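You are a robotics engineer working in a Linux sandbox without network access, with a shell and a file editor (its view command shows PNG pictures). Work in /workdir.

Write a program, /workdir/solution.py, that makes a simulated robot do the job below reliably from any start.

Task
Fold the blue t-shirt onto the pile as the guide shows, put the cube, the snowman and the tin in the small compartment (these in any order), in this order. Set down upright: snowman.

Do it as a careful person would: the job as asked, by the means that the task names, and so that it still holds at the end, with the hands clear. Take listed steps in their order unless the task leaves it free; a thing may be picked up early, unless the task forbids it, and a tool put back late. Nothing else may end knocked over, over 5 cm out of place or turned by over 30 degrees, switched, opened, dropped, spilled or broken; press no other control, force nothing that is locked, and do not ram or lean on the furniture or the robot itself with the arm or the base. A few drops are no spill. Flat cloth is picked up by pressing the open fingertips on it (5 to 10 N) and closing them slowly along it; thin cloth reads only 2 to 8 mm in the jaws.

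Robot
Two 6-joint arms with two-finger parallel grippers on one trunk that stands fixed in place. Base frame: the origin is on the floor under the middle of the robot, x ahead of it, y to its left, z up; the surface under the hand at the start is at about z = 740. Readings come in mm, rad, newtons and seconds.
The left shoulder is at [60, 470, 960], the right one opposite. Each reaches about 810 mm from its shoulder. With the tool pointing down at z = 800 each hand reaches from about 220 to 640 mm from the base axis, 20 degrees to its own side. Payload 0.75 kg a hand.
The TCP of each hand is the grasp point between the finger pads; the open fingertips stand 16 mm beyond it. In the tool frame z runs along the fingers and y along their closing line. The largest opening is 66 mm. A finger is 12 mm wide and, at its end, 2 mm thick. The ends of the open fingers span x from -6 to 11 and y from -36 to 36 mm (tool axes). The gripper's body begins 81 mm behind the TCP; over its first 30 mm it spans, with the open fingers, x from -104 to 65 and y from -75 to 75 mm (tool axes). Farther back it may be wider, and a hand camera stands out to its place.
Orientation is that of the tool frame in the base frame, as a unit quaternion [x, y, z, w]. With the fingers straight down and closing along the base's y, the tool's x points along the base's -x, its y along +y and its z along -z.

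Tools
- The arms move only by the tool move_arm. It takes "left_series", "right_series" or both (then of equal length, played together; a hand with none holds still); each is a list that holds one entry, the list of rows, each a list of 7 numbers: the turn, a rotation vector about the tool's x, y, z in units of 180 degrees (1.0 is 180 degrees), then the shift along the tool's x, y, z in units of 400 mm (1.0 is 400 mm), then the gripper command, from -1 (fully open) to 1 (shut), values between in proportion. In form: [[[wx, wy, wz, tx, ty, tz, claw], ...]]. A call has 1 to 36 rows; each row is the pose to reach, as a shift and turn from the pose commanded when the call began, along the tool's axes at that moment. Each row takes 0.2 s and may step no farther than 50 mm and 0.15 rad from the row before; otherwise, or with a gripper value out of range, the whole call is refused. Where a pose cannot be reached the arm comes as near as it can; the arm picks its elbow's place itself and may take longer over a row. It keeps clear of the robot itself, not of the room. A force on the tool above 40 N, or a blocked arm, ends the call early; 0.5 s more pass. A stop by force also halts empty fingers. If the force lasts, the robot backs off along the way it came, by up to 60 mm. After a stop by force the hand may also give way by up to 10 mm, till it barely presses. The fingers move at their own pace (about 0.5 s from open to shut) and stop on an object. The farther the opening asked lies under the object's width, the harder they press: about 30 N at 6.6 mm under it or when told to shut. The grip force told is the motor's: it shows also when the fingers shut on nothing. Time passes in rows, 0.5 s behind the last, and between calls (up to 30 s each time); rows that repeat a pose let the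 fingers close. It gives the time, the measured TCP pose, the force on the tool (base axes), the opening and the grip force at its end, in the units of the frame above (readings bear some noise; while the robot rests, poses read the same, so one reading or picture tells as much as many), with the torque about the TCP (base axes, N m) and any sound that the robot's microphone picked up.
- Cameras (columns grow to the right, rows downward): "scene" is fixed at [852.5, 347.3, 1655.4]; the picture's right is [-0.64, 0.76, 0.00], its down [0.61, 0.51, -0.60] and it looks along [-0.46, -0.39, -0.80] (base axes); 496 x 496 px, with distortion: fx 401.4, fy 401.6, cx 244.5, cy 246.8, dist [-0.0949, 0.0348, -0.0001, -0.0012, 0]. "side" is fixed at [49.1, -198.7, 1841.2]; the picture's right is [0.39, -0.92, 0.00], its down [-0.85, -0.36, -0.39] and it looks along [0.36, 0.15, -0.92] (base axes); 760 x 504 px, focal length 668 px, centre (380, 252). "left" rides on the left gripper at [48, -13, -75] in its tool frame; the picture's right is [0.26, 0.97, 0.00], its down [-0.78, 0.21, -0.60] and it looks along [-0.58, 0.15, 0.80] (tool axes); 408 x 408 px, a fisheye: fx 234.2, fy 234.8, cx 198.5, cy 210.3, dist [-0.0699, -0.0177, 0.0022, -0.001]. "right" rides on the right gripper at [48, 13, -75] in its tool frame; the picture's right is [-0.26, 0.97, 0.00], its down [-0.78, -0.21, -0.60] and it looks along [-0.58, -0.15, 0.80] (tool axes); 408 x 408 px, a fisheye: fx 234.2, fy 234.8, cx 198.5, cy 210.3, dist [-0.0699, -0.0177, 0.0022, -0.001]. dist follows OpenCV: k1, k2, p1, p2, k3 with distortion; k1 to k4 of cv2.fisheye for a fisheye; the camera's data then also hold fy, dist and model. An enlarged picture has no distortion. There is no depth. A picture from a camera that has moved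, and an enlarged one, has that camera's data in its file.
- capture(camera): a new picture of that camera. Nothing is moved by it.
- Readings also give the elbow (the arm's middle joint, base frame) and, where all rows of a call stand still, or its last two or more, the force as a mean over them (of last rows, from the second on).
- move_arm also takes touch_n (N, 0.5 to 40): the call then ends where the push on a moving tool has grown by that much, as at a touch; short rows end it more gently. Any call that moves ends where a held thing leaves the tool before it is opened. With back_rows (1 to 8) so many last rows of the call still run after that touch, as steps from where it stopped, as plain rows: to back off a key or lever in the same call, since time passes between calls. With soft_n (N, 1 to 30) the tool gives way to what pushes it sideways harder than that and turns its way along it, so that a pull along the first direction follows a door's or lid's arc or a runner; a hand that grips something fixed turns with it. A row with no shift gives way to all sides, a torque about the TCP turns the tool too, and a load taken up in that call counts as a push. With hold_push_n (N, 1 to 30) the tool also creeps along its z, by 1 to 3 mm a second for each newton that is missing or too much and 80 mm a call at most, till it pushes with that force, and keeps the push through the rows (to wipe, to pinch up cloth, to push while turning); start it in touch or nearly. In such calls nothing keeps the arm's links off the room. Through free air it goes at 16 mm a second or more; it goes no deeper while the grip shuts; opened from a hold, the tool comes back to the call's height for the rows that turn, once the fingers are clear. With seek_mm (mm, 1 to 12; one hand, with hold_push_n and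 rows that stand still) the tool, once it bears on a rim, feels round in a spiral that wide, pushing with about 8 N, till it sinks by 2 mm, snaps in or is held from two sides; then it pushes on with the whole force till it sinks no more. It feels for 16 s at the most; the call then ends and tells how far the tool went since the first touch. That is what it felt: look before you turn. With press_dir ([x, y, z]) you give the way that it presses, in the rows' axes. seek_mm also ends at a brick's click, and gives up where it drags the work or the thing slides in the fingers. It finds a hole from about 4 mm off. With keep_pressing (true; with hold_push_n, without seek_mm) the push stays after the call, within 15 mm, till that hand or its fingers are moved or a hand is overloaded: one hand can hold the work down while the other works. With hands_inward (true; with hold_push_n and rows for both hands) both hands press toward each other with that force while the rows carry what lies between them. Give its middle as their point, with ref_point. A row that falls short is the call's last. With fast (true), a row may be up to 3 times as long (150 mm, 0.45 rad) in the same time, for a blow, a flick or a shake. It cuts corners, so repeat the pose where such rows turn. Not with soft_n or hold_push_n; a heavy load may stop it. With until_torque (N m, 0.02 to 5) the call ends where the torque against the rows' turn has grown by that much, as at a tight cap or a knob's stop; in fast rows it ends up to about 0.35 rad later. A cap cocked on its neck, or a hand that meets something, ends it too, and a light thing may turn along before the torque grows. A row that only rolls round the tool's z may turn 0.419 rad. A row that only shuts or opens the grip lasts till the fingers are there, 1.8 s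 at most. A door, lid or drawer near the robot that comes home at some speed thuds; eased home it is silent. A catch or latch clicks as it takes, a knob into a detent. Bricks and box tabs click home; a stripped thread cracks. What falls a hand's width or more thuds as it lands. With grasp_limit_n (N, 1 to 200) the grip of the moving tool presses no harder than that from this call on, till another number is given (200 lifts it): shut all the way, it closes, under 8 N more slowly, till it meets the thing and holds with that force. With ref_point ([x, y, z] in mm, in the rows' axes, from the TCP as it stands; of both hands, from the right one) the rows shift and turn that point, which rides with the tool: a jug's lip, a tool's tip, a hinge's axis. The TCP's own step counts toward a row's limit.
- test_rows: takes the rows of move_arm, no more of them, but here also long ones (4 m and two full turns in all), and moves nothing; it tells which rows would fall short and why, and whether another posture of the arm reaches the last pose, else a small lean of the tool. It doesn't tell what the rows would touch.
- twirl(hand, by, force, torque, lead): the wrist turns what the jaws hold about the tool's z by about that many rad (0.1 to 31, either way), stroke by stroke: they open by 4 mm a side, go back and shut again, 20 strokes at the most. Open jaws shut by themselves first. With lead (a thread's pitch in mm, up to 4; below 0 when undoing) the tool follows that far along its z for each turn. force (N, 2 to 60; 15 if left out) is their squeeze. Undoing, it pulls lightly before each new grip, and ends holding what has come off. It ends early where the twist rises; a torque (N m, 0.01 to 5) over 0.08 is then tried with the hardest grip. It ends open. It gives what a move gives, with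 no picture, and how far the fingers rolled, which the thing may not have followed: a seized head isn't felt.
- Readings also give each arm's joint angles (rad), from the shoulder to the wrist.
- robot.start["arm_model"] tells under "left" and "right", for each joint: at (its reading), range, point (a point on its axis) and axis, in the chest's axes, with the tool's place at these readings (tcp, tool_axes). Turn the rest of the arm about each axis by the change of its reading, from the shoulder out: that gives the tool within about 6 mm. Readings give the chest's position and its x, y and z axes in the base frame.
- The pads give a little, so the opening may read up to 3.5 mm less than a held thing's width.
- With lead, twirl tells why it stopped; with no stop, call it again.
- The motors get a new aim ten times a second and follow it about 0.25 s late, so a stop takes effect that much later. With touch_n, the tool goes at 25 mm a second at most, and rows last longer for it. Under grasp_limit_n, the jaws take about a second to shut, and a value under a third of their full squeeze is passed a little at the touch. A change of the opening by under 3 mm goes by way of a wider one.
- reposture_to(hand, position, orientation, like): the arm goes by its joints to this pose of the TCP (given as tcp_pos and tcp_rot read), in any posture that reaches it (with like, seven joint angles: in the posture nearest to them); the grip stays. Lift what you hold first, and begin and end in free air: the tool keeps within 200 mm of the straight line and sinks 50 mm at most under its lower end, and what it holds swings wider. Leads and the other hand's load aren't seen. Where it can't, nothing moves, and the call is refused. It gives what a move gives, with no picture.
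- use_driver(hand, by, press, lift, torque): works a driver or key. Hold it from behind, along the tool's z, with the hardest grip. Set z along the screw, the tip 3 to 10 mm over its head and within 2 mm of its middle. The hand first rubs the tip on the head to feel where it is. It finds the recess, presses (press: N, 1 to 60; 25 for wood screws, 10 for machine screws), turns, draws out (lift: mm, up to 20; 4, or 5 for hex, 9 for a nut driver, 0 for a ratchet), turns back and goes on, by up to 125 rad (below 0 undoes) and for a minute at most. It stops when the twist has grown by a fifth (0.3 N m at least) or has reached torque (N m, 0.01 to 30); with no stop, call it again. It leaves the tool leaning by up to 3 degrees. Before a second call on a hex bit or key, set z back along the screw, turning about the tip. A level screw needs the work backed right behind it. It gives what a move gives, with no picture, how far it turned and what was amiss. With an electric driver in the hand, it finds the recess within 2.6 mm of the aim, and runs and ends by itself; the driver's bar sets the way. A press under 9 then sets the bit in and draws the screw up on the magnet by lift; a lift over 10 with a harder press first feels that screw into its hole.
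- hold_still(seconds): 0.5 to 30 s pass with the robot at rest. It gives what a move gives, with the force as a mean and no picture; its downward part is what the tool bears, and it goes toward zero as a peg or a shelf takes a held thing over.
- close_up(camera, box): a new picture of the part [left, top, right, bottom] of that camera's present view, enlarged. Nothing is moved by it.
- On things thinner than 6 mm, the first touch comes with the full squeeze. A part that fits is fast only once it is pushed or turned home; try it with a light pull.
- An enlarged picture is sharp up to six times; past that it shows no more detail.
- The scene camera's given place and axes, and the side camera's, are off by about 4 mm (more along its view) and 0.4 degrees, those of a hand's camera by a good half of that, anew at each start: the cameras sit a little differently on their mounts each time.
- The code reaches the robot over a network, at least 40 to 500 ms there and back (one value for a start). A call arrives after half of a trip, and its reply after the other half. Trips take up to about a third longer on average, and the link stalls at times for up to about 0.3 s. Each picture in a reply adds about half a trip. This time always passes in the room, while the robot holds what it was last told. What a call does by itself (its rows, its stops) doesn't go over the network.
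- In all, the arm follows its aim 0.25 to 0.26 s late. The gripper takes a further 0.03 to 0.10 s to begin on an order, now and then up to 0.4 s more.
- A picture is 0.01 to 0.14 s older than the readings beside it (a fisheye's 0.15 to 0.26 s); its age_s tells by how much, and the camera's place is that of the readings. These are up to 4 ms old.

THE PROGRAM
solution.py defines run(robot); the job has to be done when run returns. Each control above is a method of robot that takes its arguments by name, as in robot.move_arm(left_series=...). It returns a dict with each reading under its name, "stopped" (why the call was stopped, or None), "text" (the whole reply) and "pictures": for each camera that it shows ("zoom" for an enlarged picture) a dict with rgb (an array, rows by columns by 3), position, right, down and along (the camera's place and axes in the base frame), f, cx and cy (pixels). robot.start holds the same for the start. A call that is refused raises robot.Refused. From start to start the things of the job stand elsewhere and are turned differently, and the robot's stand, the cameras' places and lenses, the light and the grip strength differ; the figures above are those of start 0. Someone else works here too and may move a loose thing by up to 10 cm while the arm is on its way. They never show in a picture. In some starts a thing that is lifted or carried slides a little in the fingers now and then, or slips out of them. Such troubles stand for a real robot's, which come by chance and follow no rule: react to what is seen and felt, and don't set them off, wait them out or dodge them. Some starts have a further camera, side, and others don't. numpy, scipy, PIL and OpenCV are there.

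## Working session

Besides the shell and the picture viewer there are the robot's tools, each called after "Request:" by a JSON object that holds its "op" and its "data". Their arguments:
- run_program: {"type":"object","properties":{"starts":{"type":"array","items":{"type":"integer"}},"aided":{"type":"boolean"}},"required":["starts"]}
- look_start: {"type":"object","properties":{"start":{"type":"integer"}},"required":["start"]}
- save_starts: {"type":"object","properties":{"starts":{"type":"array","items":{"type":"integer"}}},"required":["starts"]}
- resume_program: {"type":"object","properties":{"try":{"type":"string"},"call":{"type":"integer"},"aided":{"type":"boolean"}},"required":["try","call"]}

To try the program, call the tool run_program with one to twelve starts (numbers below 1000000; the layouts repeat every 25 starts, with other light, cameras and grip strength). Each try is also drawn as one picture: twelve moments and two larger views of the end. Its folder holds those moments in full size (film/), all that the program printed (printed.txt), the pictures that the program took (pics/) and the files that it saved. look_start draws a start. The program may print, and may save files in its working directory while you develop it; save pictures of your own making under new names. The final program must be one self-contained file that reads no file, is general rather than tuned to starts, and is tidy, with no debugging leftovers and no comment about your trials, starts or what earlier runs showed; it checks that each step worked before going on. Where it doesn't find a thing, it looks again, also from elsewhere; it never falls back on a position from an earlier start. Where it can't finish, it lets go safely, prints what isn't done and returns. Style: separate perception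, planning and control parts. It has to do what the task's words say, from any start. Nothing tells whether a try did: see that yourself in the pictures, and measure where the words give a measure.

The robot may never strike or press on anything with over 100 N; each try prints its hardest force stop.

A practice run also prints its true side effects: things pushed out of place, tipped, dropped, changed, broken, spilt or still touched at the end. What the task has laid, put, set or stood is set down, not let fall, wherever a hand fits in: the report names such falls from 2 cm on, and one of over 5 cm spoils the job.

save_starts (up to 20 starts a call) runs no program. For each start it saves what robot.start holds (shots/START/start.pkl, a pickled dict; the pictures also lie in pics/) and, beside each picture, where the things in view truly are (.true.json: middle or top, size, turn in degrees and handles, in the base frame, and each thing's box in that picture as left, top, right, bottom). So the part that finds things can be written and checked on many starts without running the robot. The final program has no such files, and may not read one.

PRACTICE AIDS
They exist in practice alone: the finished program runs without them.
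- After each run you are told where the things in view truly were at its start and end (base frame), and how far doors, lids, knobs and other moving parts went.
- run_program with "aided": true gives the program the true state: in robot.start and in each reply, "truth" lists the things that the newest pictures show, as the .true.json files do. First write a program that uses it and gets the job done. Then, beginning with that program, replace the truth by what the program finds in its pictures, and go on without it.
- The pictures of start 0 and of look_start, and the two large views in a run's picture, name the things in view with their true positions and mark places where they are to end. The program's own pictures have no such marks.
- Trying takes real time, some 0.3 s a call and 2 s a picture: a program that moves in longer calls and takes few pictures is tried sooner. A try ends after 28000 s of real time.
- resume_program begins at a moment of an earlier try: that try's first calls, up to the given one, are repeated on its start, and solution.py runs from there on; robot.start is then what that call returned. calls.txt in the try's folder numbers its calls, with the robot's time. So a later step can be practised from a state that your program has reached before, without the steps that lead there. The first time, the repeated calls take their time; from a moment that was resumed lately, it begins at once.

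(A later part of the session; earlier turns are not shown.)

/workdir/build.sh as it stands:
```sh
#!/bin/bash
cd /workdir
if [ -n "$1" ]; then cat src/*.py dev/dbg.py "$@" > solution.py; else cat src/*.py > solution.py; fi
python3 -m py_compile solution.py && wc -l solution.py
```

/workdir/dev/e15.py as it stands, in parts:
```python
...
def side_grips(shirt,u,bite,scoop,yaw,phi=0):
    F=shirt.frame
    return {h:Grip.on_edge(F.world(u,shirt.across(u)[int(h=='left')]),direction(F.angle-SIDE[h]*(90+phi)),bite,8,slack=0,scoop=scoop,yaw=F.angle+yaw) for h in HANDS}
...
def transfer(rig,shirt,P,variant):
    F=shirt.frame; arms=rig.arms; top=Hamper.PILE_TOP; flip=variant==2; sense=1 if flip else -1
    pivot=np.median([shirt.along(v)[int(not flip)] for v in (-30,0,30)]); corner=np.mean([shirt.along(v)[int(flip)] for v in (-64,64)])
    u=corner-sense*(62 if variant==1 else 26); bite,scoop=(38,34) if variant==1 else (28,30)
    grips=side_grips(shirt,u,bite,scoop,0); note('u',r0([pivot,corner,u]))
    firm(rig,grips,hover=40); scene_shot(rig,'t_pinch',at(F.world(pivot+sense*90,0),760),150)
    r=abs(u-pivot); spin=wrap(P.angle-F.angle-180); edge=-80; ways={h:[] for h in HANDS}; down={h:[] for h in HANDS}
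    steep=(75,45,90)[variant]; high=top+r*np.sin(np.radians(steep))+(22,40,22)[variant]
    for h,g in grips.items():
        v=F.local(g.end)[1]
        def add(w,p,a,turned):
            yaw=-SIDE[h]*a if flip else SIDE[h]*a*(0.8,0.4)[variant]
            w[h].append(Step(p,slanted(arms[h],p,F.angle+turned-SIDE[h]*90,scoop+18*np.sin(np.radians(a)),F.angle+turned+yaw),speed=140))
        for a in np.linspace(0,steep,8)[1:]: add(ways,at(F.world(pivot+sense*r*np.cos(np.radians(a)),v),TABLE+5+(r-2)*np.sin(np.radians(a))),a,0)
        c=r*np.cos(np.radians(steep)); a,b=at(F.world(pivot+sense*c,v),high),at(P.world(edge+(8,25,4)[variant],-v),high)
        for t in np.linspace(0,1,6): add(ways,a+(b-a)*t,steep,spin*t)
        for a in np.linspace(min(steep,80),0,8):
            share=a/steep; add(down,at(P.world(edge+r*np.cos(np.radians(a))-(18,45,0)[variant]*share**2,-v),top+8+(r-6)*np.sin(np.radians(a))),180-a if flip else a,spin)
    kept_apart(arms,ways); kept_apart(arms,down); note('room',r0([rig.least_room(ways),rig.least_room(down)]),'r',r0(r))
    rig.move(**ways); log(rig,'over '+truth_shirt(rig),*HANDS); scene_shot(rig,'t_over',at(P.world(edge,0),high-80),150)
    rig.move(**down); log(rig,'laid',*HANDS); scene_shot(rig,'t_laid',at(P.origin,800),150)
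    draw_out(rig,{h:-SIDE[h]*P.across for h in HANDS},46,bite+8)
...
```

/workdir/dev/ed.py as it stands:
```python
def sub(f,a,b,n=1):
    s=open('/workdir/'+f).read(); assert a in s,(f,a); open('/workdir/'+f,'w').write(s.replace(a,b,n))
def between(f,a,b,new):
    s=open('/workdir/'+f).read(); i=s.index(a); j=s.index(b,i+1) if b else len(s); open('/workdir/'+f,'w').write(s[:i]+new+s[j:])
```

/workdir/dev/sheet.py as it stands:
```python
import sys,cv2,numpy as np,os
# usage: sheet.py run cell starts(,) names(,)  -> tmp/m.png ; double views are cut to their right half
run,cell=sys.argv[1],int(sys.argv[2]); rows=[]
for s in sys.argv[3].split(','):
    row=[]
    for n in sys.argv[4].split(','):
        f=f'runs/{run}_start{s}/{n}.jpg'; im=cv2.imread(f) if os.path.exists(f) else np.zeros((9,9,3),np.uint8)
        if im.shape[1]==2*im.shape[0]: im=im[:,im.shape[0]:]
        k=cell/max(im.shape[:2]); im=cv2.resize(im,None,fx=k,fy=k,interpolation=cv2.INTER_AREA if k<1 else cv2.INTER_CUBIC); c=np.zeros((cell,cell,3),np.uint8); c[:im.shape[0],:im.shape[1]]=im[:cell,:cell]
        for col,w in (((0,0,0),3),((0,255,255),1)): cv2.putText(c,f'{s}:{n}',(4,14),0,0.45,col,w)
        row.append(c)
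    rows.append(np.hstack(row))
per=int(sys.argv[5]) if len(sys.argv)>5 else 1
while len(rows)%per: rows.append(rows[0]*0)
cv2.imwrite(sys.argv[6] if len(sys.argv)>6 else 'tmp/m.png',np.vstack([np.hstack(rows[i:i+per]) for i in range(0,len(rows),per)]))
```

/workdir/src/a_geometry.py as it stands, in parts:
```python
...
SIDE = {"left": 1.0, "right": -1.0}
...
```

```bash
cd /workdir; python3 - <<'E'
import sys; sys.path.insert(0,'dev')
from ed import *
sub('dev/e15.py',"grips=side_grips(shirt,u,bite,scoop,0); note","grips=side_grips(shirt,u,bite,scoop,0,20*flip); note")
sub('dev/e15.py',"yaw=-SIDE[h]*a if flip","yaw=-SIDE[h]*(20+a/180*(140 if h=='left' else 116)) if flip")
E
./build.sh dev/x_common.py dev/u15.py dev/e15.py && python3 dev/fake2.py | tail -22 | head -12
```

```text
1497 solution.py
transfer 2
u [160, 322, 296]
[106 t=154.8 real=2] pinch True yaw-15/lean33 yaw17/lean33 | l aim=[557, 56, 744] q=[33, 58, 61, 36, 43, 0] | r aim=[558, -50, 744] q=[33, 62, 53, 32, 51, -3]
room [96, 95] r 135
[109 t=161.9 real=2] over hem=[[475, -39, 742], [406, 186, 742]] sl=[[271, 187, 743], [334, -157, 758]] neck=[395, 46, 746] open=0.56 top=778.0 | l aim=[495, -166, 941] q=[49, 56, 46, 88, 29, -108] | r aim=[497, -281, 94
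[112 t=166.4 real=2] laid | l aim=[364, -169, 792] q=[62, 58, 51, 26, 32, -110] | r aim=[366, -283, 792] q=[16, 17, 130, 52, 41, -167]
low
transfer 0
u [160, -2, 24]
[128 t=185.8 real=2] pinch True yaw-1/lean30 yaw2/lean30 | l aim=[296, 52, 743] q=[53, 34, 110, 60, 24, 4] | r aim=[297, -51, 743] q=[52, 36, 108, 55, 29, 0]
room [82, 92] r 135
[131 t=192.7 real=2] over hem=[[475, -39, 742], [406, 186, 742]] sl=[[271, 187, 743], [334, -157, 758]] neck=[395, 46, 746] open=0.56 top=778.0 | l aim=[491, -168, 937] q=[49, 56, 46, 84, 29, 47] | r aim=[493, -279, 937]
```

Request:
{"op": "run_program", "data": {"starts": [3,20,22,28,45,47,53,70,72,78,95,97], "aided": true}}

```text
start 3: the program ran to its end; ended at 274 s after 150 calls; force stops 0; side effects: gt box was pushed out of place; picture: runs/015_start3/film.png
truly, at the start (base frame, mm): blue baby t-shirt middle [404.0, -33.0, 760.0], its own corners (two of the hem, then the upper outer ends) [[361.0, -9.0, 741.0], [392.0, -15.0, 742.0], [343.0, 1.0, 743.0], [432.0, -88.0, 741.0]], the middle of its top edge [414.0, 36.0, 742.0], 28% lying open; cube middle [403.0, 265.0, 758.0], turned 93.0 degrees; small compartment top [555.0, -360.0, 744.0], turned -85.0 degrees; snowman middle [402.0, 355.0, 771.0], turned 91.0 degrees; tin middle [314.0, 231.0, 752.0], turned 147.0 degrees; folded teal baby t-shirt middle [393.0, -378.0, 774.0], turned -84.0 degrees; folded red baby t-shirt middle [403.0, -371.0, 754.0], turned -87.0 degrees; brown gift hamper middle [441.0, -369.0, 752.0], turned -85.0 degrees; folding guide middle [758.0, -106.0, 873.0], turned -98.0 degrees
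truly, at the end (base frame, mm): blue baby t-shirt middle [436.0, -223.0, 793.0], its own corners (two of the hem, then the upper outer ends) [[367.0, -258.0, 793.0], [353.0, -158.0, 794.0], [444.0, -230.0, 789.0], [460.0, -258.0, 793.0]], the middle of its top edge [346.0, -230.0, 790.0], 31% lying open; cube middle [403.0, 265.0, 758.0], turned 93.0 degrees; small compartment top [243.0, -220.0, 744.0], turned 90.0 degrees; snowman middle [402.0, 355.0, 771.0], turned 91.0 degrees; tin middle [322.0, 240.0, 752.0], turned 153.0 degrees; folded teal baby t-shirt middle [406.0, -212.0, 774.0], turned 94.0 degrees; folded red baby t-shirt middle [396.0, -219.0, 754.0], turned 91.0 degrees; brown gift hamper middle [357.0, -219.0, 752.0], turned 90.0 degrees; folding guide middle [758.0, -106.0, 873.0], turned -98.0 degrees

start 20: the program ran to its end; ended at 185 s after 111 calls; force stops 0; side effects: none; picture: runs/015_start20/film.png
truly, at the start (base frame, mm): blue baby t-shirt middle [393.0, -76.0, 760.0], its own corners (two of the hem, then the upper outer ends) [[347.0, -58.0, 741.0], [379.0, -59.0, 742.0], [329.0, -50.0, 743.0], [428.0, -127.0, 741.0]], the middle of its top edge [395.0, -6.0, 742.0], 28% lying open; cube middle [380.0, 339.0, 758.0], turned -122.0 degrees; small compartment top [647.0, -418.0, 744.0], turned -94.0 degrees; snowman middle [547.0, 331.0, 771.0], turned 51.0 degrees; tin middle [518.0, 245.0, 752.0], turned -132.0 degrees; folded teal baby t-shirt middle [484.0, -412.0, 774.0], turned -93.0 degrees; folded red baby t-shirt middle [493.0, -412.0, 754.0], turned -96.0 degrees; brown gift hamper middle [533.0, -410.0, 752.0], turned -94.0 degrees; folding guide middle [750.0, 15.0, 873.0], turned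 -93.0 degrees
truly, at the end (base frame, mm): blue baby t-shirt middle [477.0, 11.0, 746.0], its own corners (two of the hem, then the upper outer ends) [[282.0, -58.0, 750.0], [384.0, 178.0, 749.0], [530.0, 193.0, 745.0], [530.0, -199.0, 746.0]], the middle of its top edge [598.0, 3.0, 742.0], 83% lying open; cube middle [380.0, 339.0, 758.0], turned -122.0 degrees; small compartment top [647.0, -418.0, 744.0], turned -94.0 degrees; snowman middle [547.0, 331.0, 771.0], turned 51.0 degrees; tin middle [518.0, 245.0, 752.0], turned -132.0 degrees

start 22: the program ran to its end; ended at 274 s after 156 calls; force stops 0; side effects: gt box was pushed out of place; picture: runs/015_start22/film.png
truly, at the start (base frame, mm): blue baby t-shirt middle [345.0, -30.0, 760.0], its own corners (two of the hem, then the upper outer ends) [[296.0, -26.0, 741.0], [327.0, -18.0, 742.0], [276.0, -24.0, 743.0], [393.0, -69.0, 741.0]], the middle of its top edge [326.0, 37.0, 742.0], 28% lying open; cube middle [456.0, 418.0, 758.0], turned -3.0 degrees; small compartment top [563.0, -358.0, 744.0], turned -75.0 degrees; snowman middle [324.0, 251.0, 771.0], turned 14.0 degrees; tin middle [450.0, 270.0, 752.0], turned 132.0 degrees
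truly, at the end (base frame, mm): blue baby t-shirt middle [439.0, -225.0, 792.0], its own corners (two of the hem, then the upper outer ends) [[331.0, -308.0, 793.0], [338.0, -151.0, 788.0], [429.0, -259.0, 794.0], [534.0, -280.0, 741.0]], the middle of its top edge [441.0, -148.0, 813.0], 38% lying open; cube middle [456.0, 418.0, 758.0], turned -3.0 degrees; small compartment top [253.0, -240.0, 744.0], turned 90.0 degrees; snowman middle [324.0, 251.0, 771.0], turned 14.0 degrees; tin middle [450.0, 270.0, 752.0], turned 132.0 degrees; folded teal baby t-shirt middle [415.0, -237.0, 774.0], turned 90.0 degrees; folded red baby t-shirt middle [407.0, -240.0, 754.0], turned 88.0 degrees; brown gift hamper middle [367.0, -241.0, 752.0], turned 90.0 degrees; folding guide middle [803.0, -174.0, 873.0], turned -82.0 degrees

start 28: the program ran to its end; ended at 251 s after 144 calls; force stops 0; side effects: gt box was pushed out of place; picture: runs/015_start28/film.png
truly, at the start (base frame, mm): blue baby t-shirt middle [404.0, -33.0, 760.0], its own corners (two of the hem, then the upper outer ends) [[361.0, -9.0, 741.0], [392.0, -15.0, 742.0], [343.0, 1.0, 743.0], [432.0, -88.0, 741.0]], the middle of its top edge [414.0, 36.0, 742.0], 28% lying open; cube middle [403.0, 265.0, 758.0], turned 93.0 degrees; small compartment top [555.0, -360.0, 744.0], turned -85.0 degrees; snowman middle [402.0, 355.0, 771.0], turned 91.0 degrees; tin middle [314.0, 231.0, 752.0], turned 147.0 degrees; folded teal baby t-shirt middle [393.0, -378.0, 774.0], turned -84.0 degrees; folded red baby t-shirt middle [403.0, -371.0, 754.0], turned -87.0 degrees; brown gift hamper middle [441.0, -369.0, 752.0], turned -85.0 degrees; folding guide middle [758.0, -106.0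, 873.0], turned -98.0 degrees
truly, at the end (base frame, mm): blue baby t-shirt middle [452.0, -230.0, 786.0], its own corners (two of the hem, then the upper outer ends) [[383.0, -262.0, 794.0], [383.0, -161.0, 795.0], [437.0, -228.0, 789.0], [453.0, -246.0, 790.0]], the middle of its top edge [365.0, -235.0, 788.0], 32% lying open; cube middle [403.0, 265.0, 758.0], turned 93.0 degrees; small compartment top [261.0, -218.0, 744.0], turned 91.0 degrees; snowman middle [402.0, 355.0, 771.0], turned 91.0 degrees; tin middle [294.0, 241.0, 752.0], turned 135.0 degrees; folded teal baby t-shirt middle [421.0, -198.0, 774.0], turned 94.0 degrees; folded red baby t-shirt middle [412.0, -208.0, 754.0], turned 91.0 degrees; brown gift hamper middle [375.0, -217.0, 752.0], turned 91.0 degrees; folding guide middle [758.0, -106.0, 873.0], turned -98.0 degrees

start 45: the program ran to its end; ended at 301 s after 152 calls; force stops 0; side effects: gt box was pushed out of place; picture: runs/015_start45/film.png
truly, at the start (base frame, mm): blue baby t-shirt middle [393.0, -76.0, 760.0], its own corners (two of the hem, then the upper outer ends) [[347.0, -58.0, 741.0], [379.0, -59.0, 742.0], [329.0, -50.0, 743.0], [428.0, -127.0, 741.0]], the middle of its top edge [395.0, -6.0, 742.0], 28% lying open; cube middle [380.0, 339.0, 758.0], turned -122.0 degrees; small compartment top [647.0, -418.0, 744.0], turned -94.0 degrees; snowman middle [547.0, 331.0, 771.0], turned 51.0 degrees; tin middle [518.0, 245.0, 752.0], turned -132.0 degrees; folded teal baby t-shirt middle [484.0, -412.0, 774.0], turned -93.0 degrees; folded red baby t-shirt middle [493.0, -412.0, 754.0], turned -96.0 degrees
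truly, at the end (base frame, mm): blue baby t-shirt middle [388.0, -231.0, 797.0], its own corners (two of the hem, then the upper outer ends) [[330.0, -281.0, 797.0], [323.0, -157.0, 779.0], [400.0, -233.0, 792.0], [362.0, -223.0, 792.0]], the middle of its top edge [332.0, -215.0, 823.0], 27% lying open; cube middle [380.0, 339.0, 758.0], turned -122.0 degrees; small compartment top [255.0, -231.0, 744.0], turned 89.0 degrees; snowman middle [547.0, 331.0, 771.0], turned 51.0 degrees; tin middle [518.0, 245.0, 752.0], turned -132.0 degrees; folded teal baby t-shirt middle [417.0, -229.0, 774.0], turned 90.0 degrees; folded red baby t-shirt middle [409.0, -231.0, 754.0], turned 88.0 degrees; brown gift hamper middle [369.0, -233.0, 752.0], turned 89.0 degrees; folding guide middle [750.0, 15.0, 873.0], turned -93.0 degrees

start 47: the program ran to its end; ended at 308 s after 159 calls; force stops 0; side effects: gt box was pushed out of place; picture: runs/015_start47/film.png
truly, at the start (base frame, mm): blue baby t-shirt middle [345.0, -30.0, 760.0], its own corners (two of the hem, then the upper outer ends) [[296.0, -26.0, 741.0], [327.0, -18.0, 742.0], [276.0, -24.0, 743.0], [393.0, -68.0, 741.0]], the middle of its top edge [326.0, 37.0, 742.0], 28% lying open; cube middle [456.0, 418.0, 758.0], turned -3.0 degrees; small compartment top [563.0, -358.0, 744.0], turned -75.0 degrees; snowman middle [324.0, 251.0, 771.0], turned 14.0 degrees; tin middle [450.0, 270.0, 752.0], turned 132.0 degrees; folded teal baby t-shirt middle [408.0, -406.0, 774.0], turned -74.0 degrees; folded red baby t-shirt middle [415.0, -394.0, 754.0], turned -76.0 degrees; brown gift hamper middle [453.0, -388.0, 752.0], turned -75.0 degrees
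truly, at the end (base frame, mm): blue baby t-shirt middle [480.0, -237.0, 785.0], its own corners (two of the hem, then the upper outer ends) [[399.0, -337.0, 746.0], [437.0, -152.0, 786.0], [496.0, -212.0, 790.0], [479.0, -254.0, 789.0]], the middle of its top edge [409.0, -237.0, 794.0], 29% lying open; cube middle [456.0, 418.0, 758.0], turned -3.0 degrees; small compartment top [255.0, -233.0, 744.0], turned 89.0 degrees; snowman middle [324.0, 251.0, 771.0], turned 13.0 degrees; tin middle [449.0, 270.0, 752.0], turned 132.0 degrees; folded teal baby t-shirt middle [412.0, -210.0, 774.0], turned 90.0 degrees; folded red baby t-shirt middle [407.0, -231.0, 754.0], turned 88.0 degrees; brown gift hamper middle [369.0, -234.0, 752.0], turned 89.0 degrees; folding guide middle [803.0, -173.0, 873.0], turned -82.0 degrees

start 53: the program ran to its end; ended at 265 s after 152 calls; force stops 0; side effects: gt box was pushed out of place; picture: runs/015_start53/film.png
truly, at the start (base frame, mm): blue baby t-shirt middle [404.0, -33.0, 760.0], its own corners (two of the hem, then the upper outer ends) [[361.0, -9.0, 741.0], [392.0, -15.0, 742.0], [343.0, 1.0, 743.0], [432.0, -88.0, 741.0]], the middle of its top edge [414.0, 36.0, 742.0], 28% lying open; cube middle [403.0, 265.0, 758.0], turned 93.0 degrees; small compartment top [555.0, -360.0, 744.0], turned -85.0 degrees; snowman middle [402.0, 355.0, 771.0], turned 91.0 degrees; tin middle [314.0, 231.0, 752.0], turned 147.0 degrees; folded teal baby t-shirt middle [393.0, -378.0, 774.0], turned -84.0 degrees; folded red baby t-shirt middle [403.0, -371.0, 754.0], turned -87.0 degrees; brown gift hamper middle [441.0, -369.0, 752.0], turned -85.0 degrees
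truly, at the end (base frame, mm): blue baby t-shirt middle [422.0, -209.0, 797.0], its own corners (two of the hem, then the upper outer ends) [[399.0, -122.0, 778.0], [358.0, -175.0, 785.0], [433.0, -234.0, 793.0], [386.0, -249.0, 785.0]], the middle of its top edge [359.0, -198.0, 786.0], 29% lying open; cube middle [403.0, 265.0, 758.0], turned 93.0 degrees; small compartment top [258.0, -219.0, 744.0], turned 88.0 degrees; snowman middle [402.0, 355.0, 771.0], turned 91.0 degrees; tin middle [314.0, 231.0, 752.0], turned 147.0 degrees; folded teal baby t-shirt middle [419.0, -216.0, 774.0], turned 89.0 degrees; folded red baby t-shirt middle [411.0, -217.0, 754.0], turned 87.0 degrees; brown gift hamper middle [372.0, -222.0, 752.0], turned 88.0 degrees; folding guide middle [758.0, -106.0, 873.0], turned -98.0 degrees

start 70: the program ran to its end; ended at 178 s after 122 calls; force stops 0; side effects: none; picture: runs/015_start70/film.png
truly, at the start (base frame, mm): blue baby t-shirt middle [393.0, -76.0, 760.0], its own corners (two of the hem, then the upper outer ends) [[347.0, -58.0, 741.0], [379.0, -59.0, 742.0], [329.0, -50.0, 743.0], [428.0, -127.0, 741.0]], the middle of its top edge [395.0, -6.0, 742.0], 28% lying open; cube middle [380.0, 339.0, 758.0], turned -122.0 degrees; small compartment top [646.0, -419.0, 744.0], turned -94.0 degrees; snowman middle [547.0, 331.0, 771.0], turned 51.0 degrees; tin middle [518.0, 245.0, 752.0], turned -132.0 degrees
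truly, at the end (base frame, mm): blue baby t-shirt middle [410.0, -15.0, 747.0], its own corners (two of the hem, then the upper outer ends) [[535.0, -149.0, 742.0], [544.0, 109.0, 747.0], [377.0, 184.0, 743.0], [367.0, -215.0, 742.0]], the middle of its top edge [435.0, -14.0, 742.0], 66% lying open; cube middle [380.0, 339.0, 758.0], turned -122.0 degrees; small compartment top [646.0, -419.0, 744.0], turned -94.0 degrees; snowman middle [547.0, 331.0, 771.0], turned 51.0 degrees; tin middle [518.0, 245.0, 752.0], turned -132.0 degrees

start 72: the program ran to its end; ended at 292 s after 144 calls; force stops 0; side effects: gt box was pushed out of place; picture: runs/015_start72/film.png
truly, at the start (base frame, mm): blue baby t-shirt middle [345.0, -30.0, 760.0], its own corners (two of the hem, then the upper outer ends) [[296.0, -26.0, 741.0], [327.0, -18.0, 742.0], [276.0, -24.0, 743.0], [393.0, -69.0, 741.0]], the middle of its top edge [326.0, 37.0, 742.0], 28% lying open; cube middle [456.0, 418.0, 758.0], turned -3.0 degrees; small compartment top [563.0, -358.0, 744.0], turned -75.0 degrees; snowman middle [324.0, 251.0, 771.0], turned 14.0 degrees; tin middle [450.0, 270.0, 752.0], turned 132.0 degrees; folded teal baby t-shirt middle [408.0, -406.0, 774.0], turned -74.0 degrees; folded red baby t-shirt middle [415.0, -394.0, 754.0], turned -76.0 degrees; brown gift hamper middle [453.0, -388.0, 752.0], turned -75.0 degrees
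truly, at the end (base frame, mm): blue baby t-shirt middle [430.0, -238.0, 795.0], its own corners (two of the hem, then the upper outer ends) [[380.0, -284.0, 789.0], [383.0, -171.0, 789.0], [442.0, -208.0, 789.0], [420.0, -249.0, 790.0]], the middle of its top edge [345.0, -232.0, 786.0], 31% lying open; cube middle [456.0, 418.0, 758.0], turned -3.0 degrees; small compartment top [255.0, -241.0, 744.0], turned 89.0 degrees; snowman middle [324.0, 251.0, 771.0], turned 14.0 degrees; tin middle [450.0, 270.0, 752.0], turned 132.0 degrees; folded teal baby t-shirt middle [417.0, -218.0, 774.0], turned 87.0 degrees; folded red baby t-shirt middle [408.0, -238.0, 754.0], turned 87.0 degrees; brown gift hamper middle [369.0, -243.0, 752.0], turned 89.0 degrees; folding guide middle [803.0, -174.0, 873.0], turned -82.0 degrees

start 78: the program ran to its end; ended at 194 s after 105 calls; force stops 0; side effects: none; picture: runs/015_start78/film.png
truly, at the start (base frame, mm): blue baby t-shirt middle [404.0, -33.0, 760.0], its own corners (two of the hem, then the upper outer ends) [[361.0, -9.0, 741.0], [392.0, -15.0, 742.0], [343.0, 1.0, 743.0], [432.0, -88.0, 741.0]], the middle of its top edge [414.0, 36.0, 742.0], 28% lying open; cube middle [403.0, 265.0, 758.0], turned 93.0 degrees; small compartment top [555.0, -360.0, 744.0], turned -85.0 degrees; snowman middle [402.0, 355.0, 771.0], turned 91.0 degrees; tin middle [314.0, 231.0, 752.0], turned 147.0 degrees; folded teal baby t-shirt middle [393.0, -378.0, 774.0], turned -84.0 degrees; folded red baby t-shirt middle [403.0, -371.0, 754.0], turned -87.0 degrees; brown gift hamper middle [441.0, -369.0, 752.0], turned -85.0 degrees
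truly, at the end (base frame, mm): blue baby t-shirt middle [478.0, 31.0, 747.0], its own corners (two of the hem, then the upper outer ends) [[292.0, -47.0, 742.0], [408.0, 165.0, 742.0], [554.0, 212.0, 741.0], [539.0, -177.0, 748.0]], the middle of its top edge [585.0, 30.0, 742.0], 75% lying open; cube middle [403.0, 265.0, 758.0], turned 93.0 degrees; small compartment top [555.0, -360.0, 744.0], turned -85.0 degrees; snowman middle [402.0, 355.0, 771.0], turned 91.0 degrees; tin middle [310.0, 239.0, 752.0], turned 145.0 degrees

start 95: the program ran to its end; ended at 268 s after 159 calls; force stops 0; side effects: gt box was pushed out of place; picture: runs/015_start95/film.png
truly, at the start (base frame, mm): blue baby t-shirt middle [393.0, -76.0, 760.0], its own corners (two of the hem, then the upper outer ends) [[347.0, -58.0, 741.0], [379.0, -59.0, 742.0], [329.0, -50.0, 743.0], [428.0, -127.0, 741.0]], the middle of its top edge [395.0, -6.0, 742.0], 28% lying open; cube middle [380.0, 339.0, 758.0], turned -122.0 degrees; small compartment top [646.0, -419.0, 744.0], turned -94.0 degrees; snowman middle [547.0, 331.0, 771.0], turned 51.0 degrees; tin middle [518.0, 245.0, 752.0], turned -132.0 degrees; folded teal baby t-shirt middle [484.0, -412.0, 774.0], turned -93.0 degrees; folding guide middle [750.0, 15.0, 873.0], turned -93.0 degrees
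truly, at the end (base frame, mm): blue baby t-shirt middle [445.0, -254.0, 789.0], its own corners (two of the hem, then the upper outer ends) [[366.0, -322.0, 786.0], [372.0, -201.0, 796.0], [426.0, -268.0, 789.0], [468.0, -278.0, 789.0]], the middle of its top edge [357.0, -250.0, 791.0], 31% lying open; cube middle [380.0, 339.0, 758.0], turned -122.0 degrees; small compartment top [261.0, -241.0, 744.0], turned 90.0 degrees; snowman middle [547.0, 331.0, 771.0], turned 51.0 degrees; tin middle [541.0, 236.0, 752.0], turned -120.0 degrees; folded teal baby t-shirt middle [423.0, -233.0, 774.0], turned 91.0 degrees; folded red baby t-shirt middle [414.0, -239.0, 754.0], turned 89.0 degrees; brown gift hamper middle [375.0, -242.0, 752.0], turned 90.0 degrees; folding guide middle [750.0, 15.0, 873.0], turned -93.0 degrees

start 97: the program ran to its end; ended at 239 s after 145 calls; force stops 0; side effects: gt box was pushed out of place; picture: runs/015_start97/film.png
truly, at the start (base frame, mm): blue baby t-shirt middle [345.0, -30.0, 760.0], its own corners (two of the hem, then the upper outer ends) [[296.0, -26.0, 741.0], [327.0, -18.0, 742.0], [276.0, -24.0, 743.0], [393.0, -68.0, 741.0]], the middle of its top edge [326.0, 37.0, 742.0], 28% lying open; cube middle [456.0, 418.0, 758.0], turned -3.0 degrees; small compartment top [563.0, -358.0, 744.0], turned -75.0 degrees; snowman middle [324.0, 251.0, 771.0], turned 14.0 degrees; tin middle [450.0, 270.0, 752.0], turned 132.0 degrees
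truly, at the end (base frame, mm): blue baby t-shirt middle [427.0, -169.0, 789.0], its own corners (two of the hem, then the upper outer ends) [[358.0, -102.0, 779.0], [447.0, -28.0, 756.0], [394.0, -203.0, 788.0], [349.0, -243.0, 785.0]], the middle of its top edge [347.0, -191.0, 804.0], 38% lying open; cube middle [456.0, 418.0, 758.0], turned -3.0 degrees; small compartment top [261.0, -199.0, 744.0], turned 89.0 degrees; snowman middle [324.0, 251.0, 771.0], turned 14.0 degrees; tin middle [450.0, 270.0, 752.0], turned 132.0 degrees; folded teal baby t-shirt middle [425.0, -196.0, 774.0], turned 91.0 degrees; folded red baby t-shirt middle [417.0, -199.0, 754.0], turned 88.0 degrees; brown gift hamper middle [375.0, -201.0, 752.0], turned 89.0 degrees; folding guide middle [803.0, -173.0, 873.0], turned -82.0 degrees
```

```bash
cd /workdir; for s in 3 20 22 28 45 47 53 70 72 78 95 97; do echo "== $s"; grep -E "^variants|^hem|HALT|^sides|^size|^pile|^blue|Error|pinch False|half area" runs/015_start$s/log.txt | cut -c1-130; grep -o "'top_z': [0-9.]*" runs/015_start$s/log.txt | tr '\n' ' '; grep "half area" runs/015_start$s/log.txt | grep -o "top=.*"; done; python3 dev/sheet.py 015 300 3,95,28,72,22,47,45,53,97 side2,half,half_low,ham3,ham3_low,ham4_low 1
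```

```text
== 3
variants 0 0 0
hem False False False False
hem [522, -30, 174, 253, 228] [3701, 2261] False False
hem [276, 5, -1, 257, 337] [4330, 4133] False True
HALT the right hand lost its hold
sides [[-76, 85], [-78, 84], [-78, 82], [-78, 80], [-75, 80], [-72, 78], [-75, 79], [-79, 79]]
[102 t=165.7 real=798] half area=25083 hem=[[264, -27, 749], [262, 80, 752]] sl=[[322, -5, 745], [354, -24, 756]] neck=[238, 15, 7
size [-30, 148, -85, 96]
pile [-47, -9, 4, 164, 157]
blue [-14, 0, -1, 177, 172]
blue [-18, 7, 0, 171, 185]
'top_z': 827.0 'top_z': 812.0 top=784.0
== 20
variants 0 1 1
hem False False False False
hem [535, -47, 170, 252, 243] [3156, 3497] False False
hem [527, -8, 179, 255, 213] [2868, 2619] False False
hem [528, -17, 178, 255, 222] [2300, 1809] False False
hem [334, 57, 347, 237, 274] [3959, 3432] False True
hem [319, 52, 350, 251, 297] [1535, 6955] False True
== 22
variants 0 2 2
hem False False False False
hem [543, -33, 173, 254, 230] [3021, 2295] False False
hem [269, 5, 1, 256, 339] [4692, 4745] False True
[67 t=99.5 real=547] pinch False yaw1/lean22 yaw4/lean21 | l aim=[496, 178, 742] d=[2.5, 7.1, -0.5] rot=[0.2, -0.0, 0.2] F=[-5, 5,
HALT the left hand lost its hold
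sides [[-96, 102], [-91, 89], [-88, 83], [-84, 80], [-79, 82], [-76, 81], [-76, 82], [-74, 84]]
[108 t=167.6 real=882] half area=28221 hem=[[566, -93, 749], [561, 97, 761]] sl=[[507, -8, 752], [507, 21, 765]] neck=[588, 12, 74
size [156, 329, -95, 90]
pile [-46, -12, 1, 164, 160]
blue [-17, -3, 0, 199, 182]
blue [-17, -3, 0, 199, 182]
'top_z': 826.0 'top_z': 822.0 top=797.0
== 28
variants 1 1 0
hem False False False False
hem [532, -38, 175, 253, 227] [2852, 2613] False False
hem [273, -11, 5, 256, 335] [4659, 4222] False True
sides [[-69, 72], [-72, 72], [-73, 73], [-73, 75], [-74, 77], [-75, 78], [-80, 85], [-85, 92]]
[96 t=147.8 real=871] half area=25851 hem=[[282, -25, 753], [272, 78, 750]] sl=[[322, 14, 745], [357, -4, 745]] neck=[262, 3, 743]
size [-19, 156, -89, 97]
pile [-47, -5, 1, 164, 158]
blue [-10, 5, -2, 168, 183]
blue [-20, 1, 1, 167, 172]
'top_z': 822.0 'top_z': 815.0 top=779.0
== 45
variants 0 2 2
hem False False False False
hem [529, -34, 172, 251, 229] [3531, 2508] False False
hem [267, 6, 1, 254, 335] [4748, 4449] False True
[64 t=110.6 real=520] pinch False yaw1/lean22 yaw4/lean21 | l aim=[492, 181, 742] d=[3.8, 4.8, 0.2] rot=[0.3, -0.0, 0.6] F=[-4, 4,
[68 t=118.2 real=593] pinch False yaw4/lean21 | r aim=[310, 105, 744] d=[-5.2, -0.7, -0.9] rot=[-0.2, 0.7, -0.1] F=[2, 8, 0] gap=0
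sides [[-74, 99], [-74, 95], [-75, 91], [-75, 88], [-75, 86], [-74, 84], [-75, 84], [-80, 88]]
[104 t=184.6 real=868] half area=27313 hem=[[566, -64, 752], [572, 87, 756]] sl=[[502, -7, 748], [527, 18, 765]] neck=[593, 9, 742
size [154, 331, -85, 89]
pile [-44, -5, 2, 162, 155]
blue [14, -3, -4, 153, 186]
blue [15, -1, -3, 166, 186]
'top_z': 848.0 'top_z': 832.0 top=787.0
== 47
variants 0 0 1
hem False False False False
hem [524, -33, 172, 256, 227] [3189, 3035] False False
hem [266, 3, 3, 258, 343] [5023, 4435] False True
[66 t=111.4 real=524] pinch False yaw3/lean22 yaw1/lean21 | l aim=[481, 188, 742] d=[3.4, 7.5, 1.8] rot=[0.5, -0.3, 0.4] F=[-4, 4,
[83 t=144.6 real=733] pinch False yaw3/lean22 yaw4/lean18 | r aim=[518, -153, 742] d=[7.2, -4.7, 4.2] rot=[-0.3, -0.8, -0.6] F=[-6
[87 t=152.2 real=790] pinch False yaw4/lean18 | l aim=[317, -94, 743] d=[-2.4, -4.8, 5.9] rot=[-0.7, 0.0, 0.1] F=[3, -8, 5] gap=0.
sides [[-88, 64], [-82, 57], [-77, 54], [-78, 61], [-77, 65], [-75, 75], [-75, 82], [-75, 85]]
[111 t=192.2 real=976] half area=23362 hem=[[272, -75, 753], [255, 84, 751]] sl=[[352, 20, 753], [357, -3, 747]] neck=[251, 2, 747
size [-17, 152, -94, 88]
pile [-47, -4, 1, 166, 158]
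HALT left hand out of reach, approached as far as the arm can: row 1 (row 1: joint 2 at its end (1 is at the shoulder); short by 1
blue [-52, 6, -4, 136, 206]
blue [-51, 2, -3, 143, 204]
'top_z': 828.0 'top_z': 813.0 top=784.0
== 53
variants 0 2 2
hem False False False False
hem [525, -59, 168, 254, 233] [2274, 2631] False False
hem [270, -1, 4, 257, 341] [4958, 4211] False True
[64 t=98.2 real=498] pinch False yaw4/lean22 yaw2/lean21 | l aim=[486, 188, 742] d=[4.0, 6.2, -0.4] rot=[0.5, 0.1, 0.4] F=[-6, 4, 
[68 t=104.9 real=558] pinch False yaw2/lean21 | r aim=[308, 102, 744] d=[-4.5, 2.6, 1.9] rot=[0.1, 0.5, -0.3] F=[3, 9, 2] gap=0.0 
sides [[-55, 88], [-66, 86], [-69, 86], [-73, 87], [-76, 88], [-76, 86], [-80, 88], [-84, 88]]
[104 t=162.9 real=834] half area=27823 hem=[[581, -36, 763], [582, 69, 751]] sl=[[516, -11, 750], [525, 14, 766]] neck=[598, 18, 7
size [150, 331, -88, 87]
pile [-47, -4, 2, 162, 156]
blue [7, 0, 12, 175, 177]
blue [8, 0, 10, 172, 181]
'top_z': 829.0 'top_z': 821.0 top=802.0
== 70
variants 0 1 0
hem False False False False
hem [536, -44, 170, 253, 242] [3282, 3199] False False
hem [532, -11, 177, 254, 209] [2993, 2588] False False
hem [356, 73, 340, 250, 244] [2069, 2752] False False
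hem [567, -9, 180, 255, 272] [2135, 2838] True False
hem [537, -9, 178, 255, 204] [4002, 3894] False False
== 72
variants 1 0 1
hem False False False False
hem [532, -41, 172, 252, 230] [2929, 2802] False False
hem [270, 1, 1, 255, 340] [4719, 4382] False True
sides [[-58, 72], [-60, 74], [-61, 75], [-66, 79], [-68, 82], [-69, 87], [-75, 92], [-81, 97]]
[96 t=171.8 real=800] half area=27699 hem=[[279, -56, 749], [270, 66, 749]] sl=[[300, -1, 751], [291, 0, 745]] neck=[244, -3, 742]
size [-32, 150, -98, 93]
pile [-47, -8, 1, 162, 155]
blue [-6, -7, -1, 174, 177]
blue [-4, -5, 1, 180, 176]
'top_z': 825.0 'top_z': 817.0 top=772.0
== 78
variants 0 1 1
hem False False False False
hem [539, -50, 169, 255, 241] [3155, 3145] False False
hem [533, -1, 180, 257, 219] [2492, 2481] False False
hem [533, -10, 179, 256, 221] [2546, 1879] False False
hem [330, 57, 351, 249, 280] [1387, 6086] False True
[98 t=185.5 real=1009] pinch False yaw-60/lean10 yaw65/lean15 | l aim=[556, 127, 743] d=[5.4, 3.6, 6.7] rot=[-0.2, -0.3, 1.0] F=[7
hem [329, 56, 351, 245, 281] [1252, 5661] False True
== 95
variants 0 0 0
hem False False False False
hem [536, -40, 172, 253, 232] [2699, 2260] False False
hem [272, -6, 4, 256, 337] [4792, 4141] False True
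[66 t=97.1 real=495] pinch False yaw4/lean22 yaw2/lean18 | l aim=[497, 188, 742] d=[4.9, 6.8, 2.6] rot=[0.1, -0.2, 0.6] F=[-5, 4, 
[83 t=125.3 real=644] pinch False yaw4/lean22 yaw-2/lean33 | r aim=[527, -154, 742] d=[2.9, -8.0, 1.1] rot=[-0.6, -0.1, -0.3] F=[-
[87 t=131.9 real=695] pinch False yaw-2/lean33 | l aim=[323, -110, 746] d=[-5.8, -3.5, 2.9] rot=[-0.8, 0.8, 0.1] F=[2, -8, 3] gap=
sides [[-80, 69], [-74, 73], [-73, 74], [-76, 77], [-75, 77], [-74, 79], [-76, 82], [-77, 87]]
[111 t=165.5 real=860] half area=24927 hem=[[281, -73, 752], [269, 43, 750]] sl=[[329, -17, 747], [371, -13, 747]] neck=[259, -7, 
size [-23, 156, -95, 86]
pile [-44, -6, 2, 163, 157]
blue [-9, 5, -3, 171, 181]
blue [-9, 8, -2, 171, 176]
'top_z': 817.0 'top_z': 816.0 top=776.0
== 97
variants 1 2 2
hem False False False False
hem [532, -43, 171, 254, 231] [3036, 3051] False False
hem [272, -4, 7, 255, 337] [4787, 4122] False True
sides [[-53, 61], [-58, 65], [-62, 66], [-64, 69], [-68, 75], [-68, 79], [-73, 83], [-76, 89]]
[97 t=137.8 real=767] half area=24535 hem=[[581, 7, 763], [572, 57, 757]] sl=[[559, 3, 751], [557, 41, 760]] neck=[601, 42, 742] o
size [161, 335, -84, 88]
pile [-48, -4, 2, 163, 156]
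blue [-5, -25, 28, 211, 191]
blue [-6, -24, 20, 204, 202]
'top_z': 820.0 'top_z': 814.0 top=787.0
```

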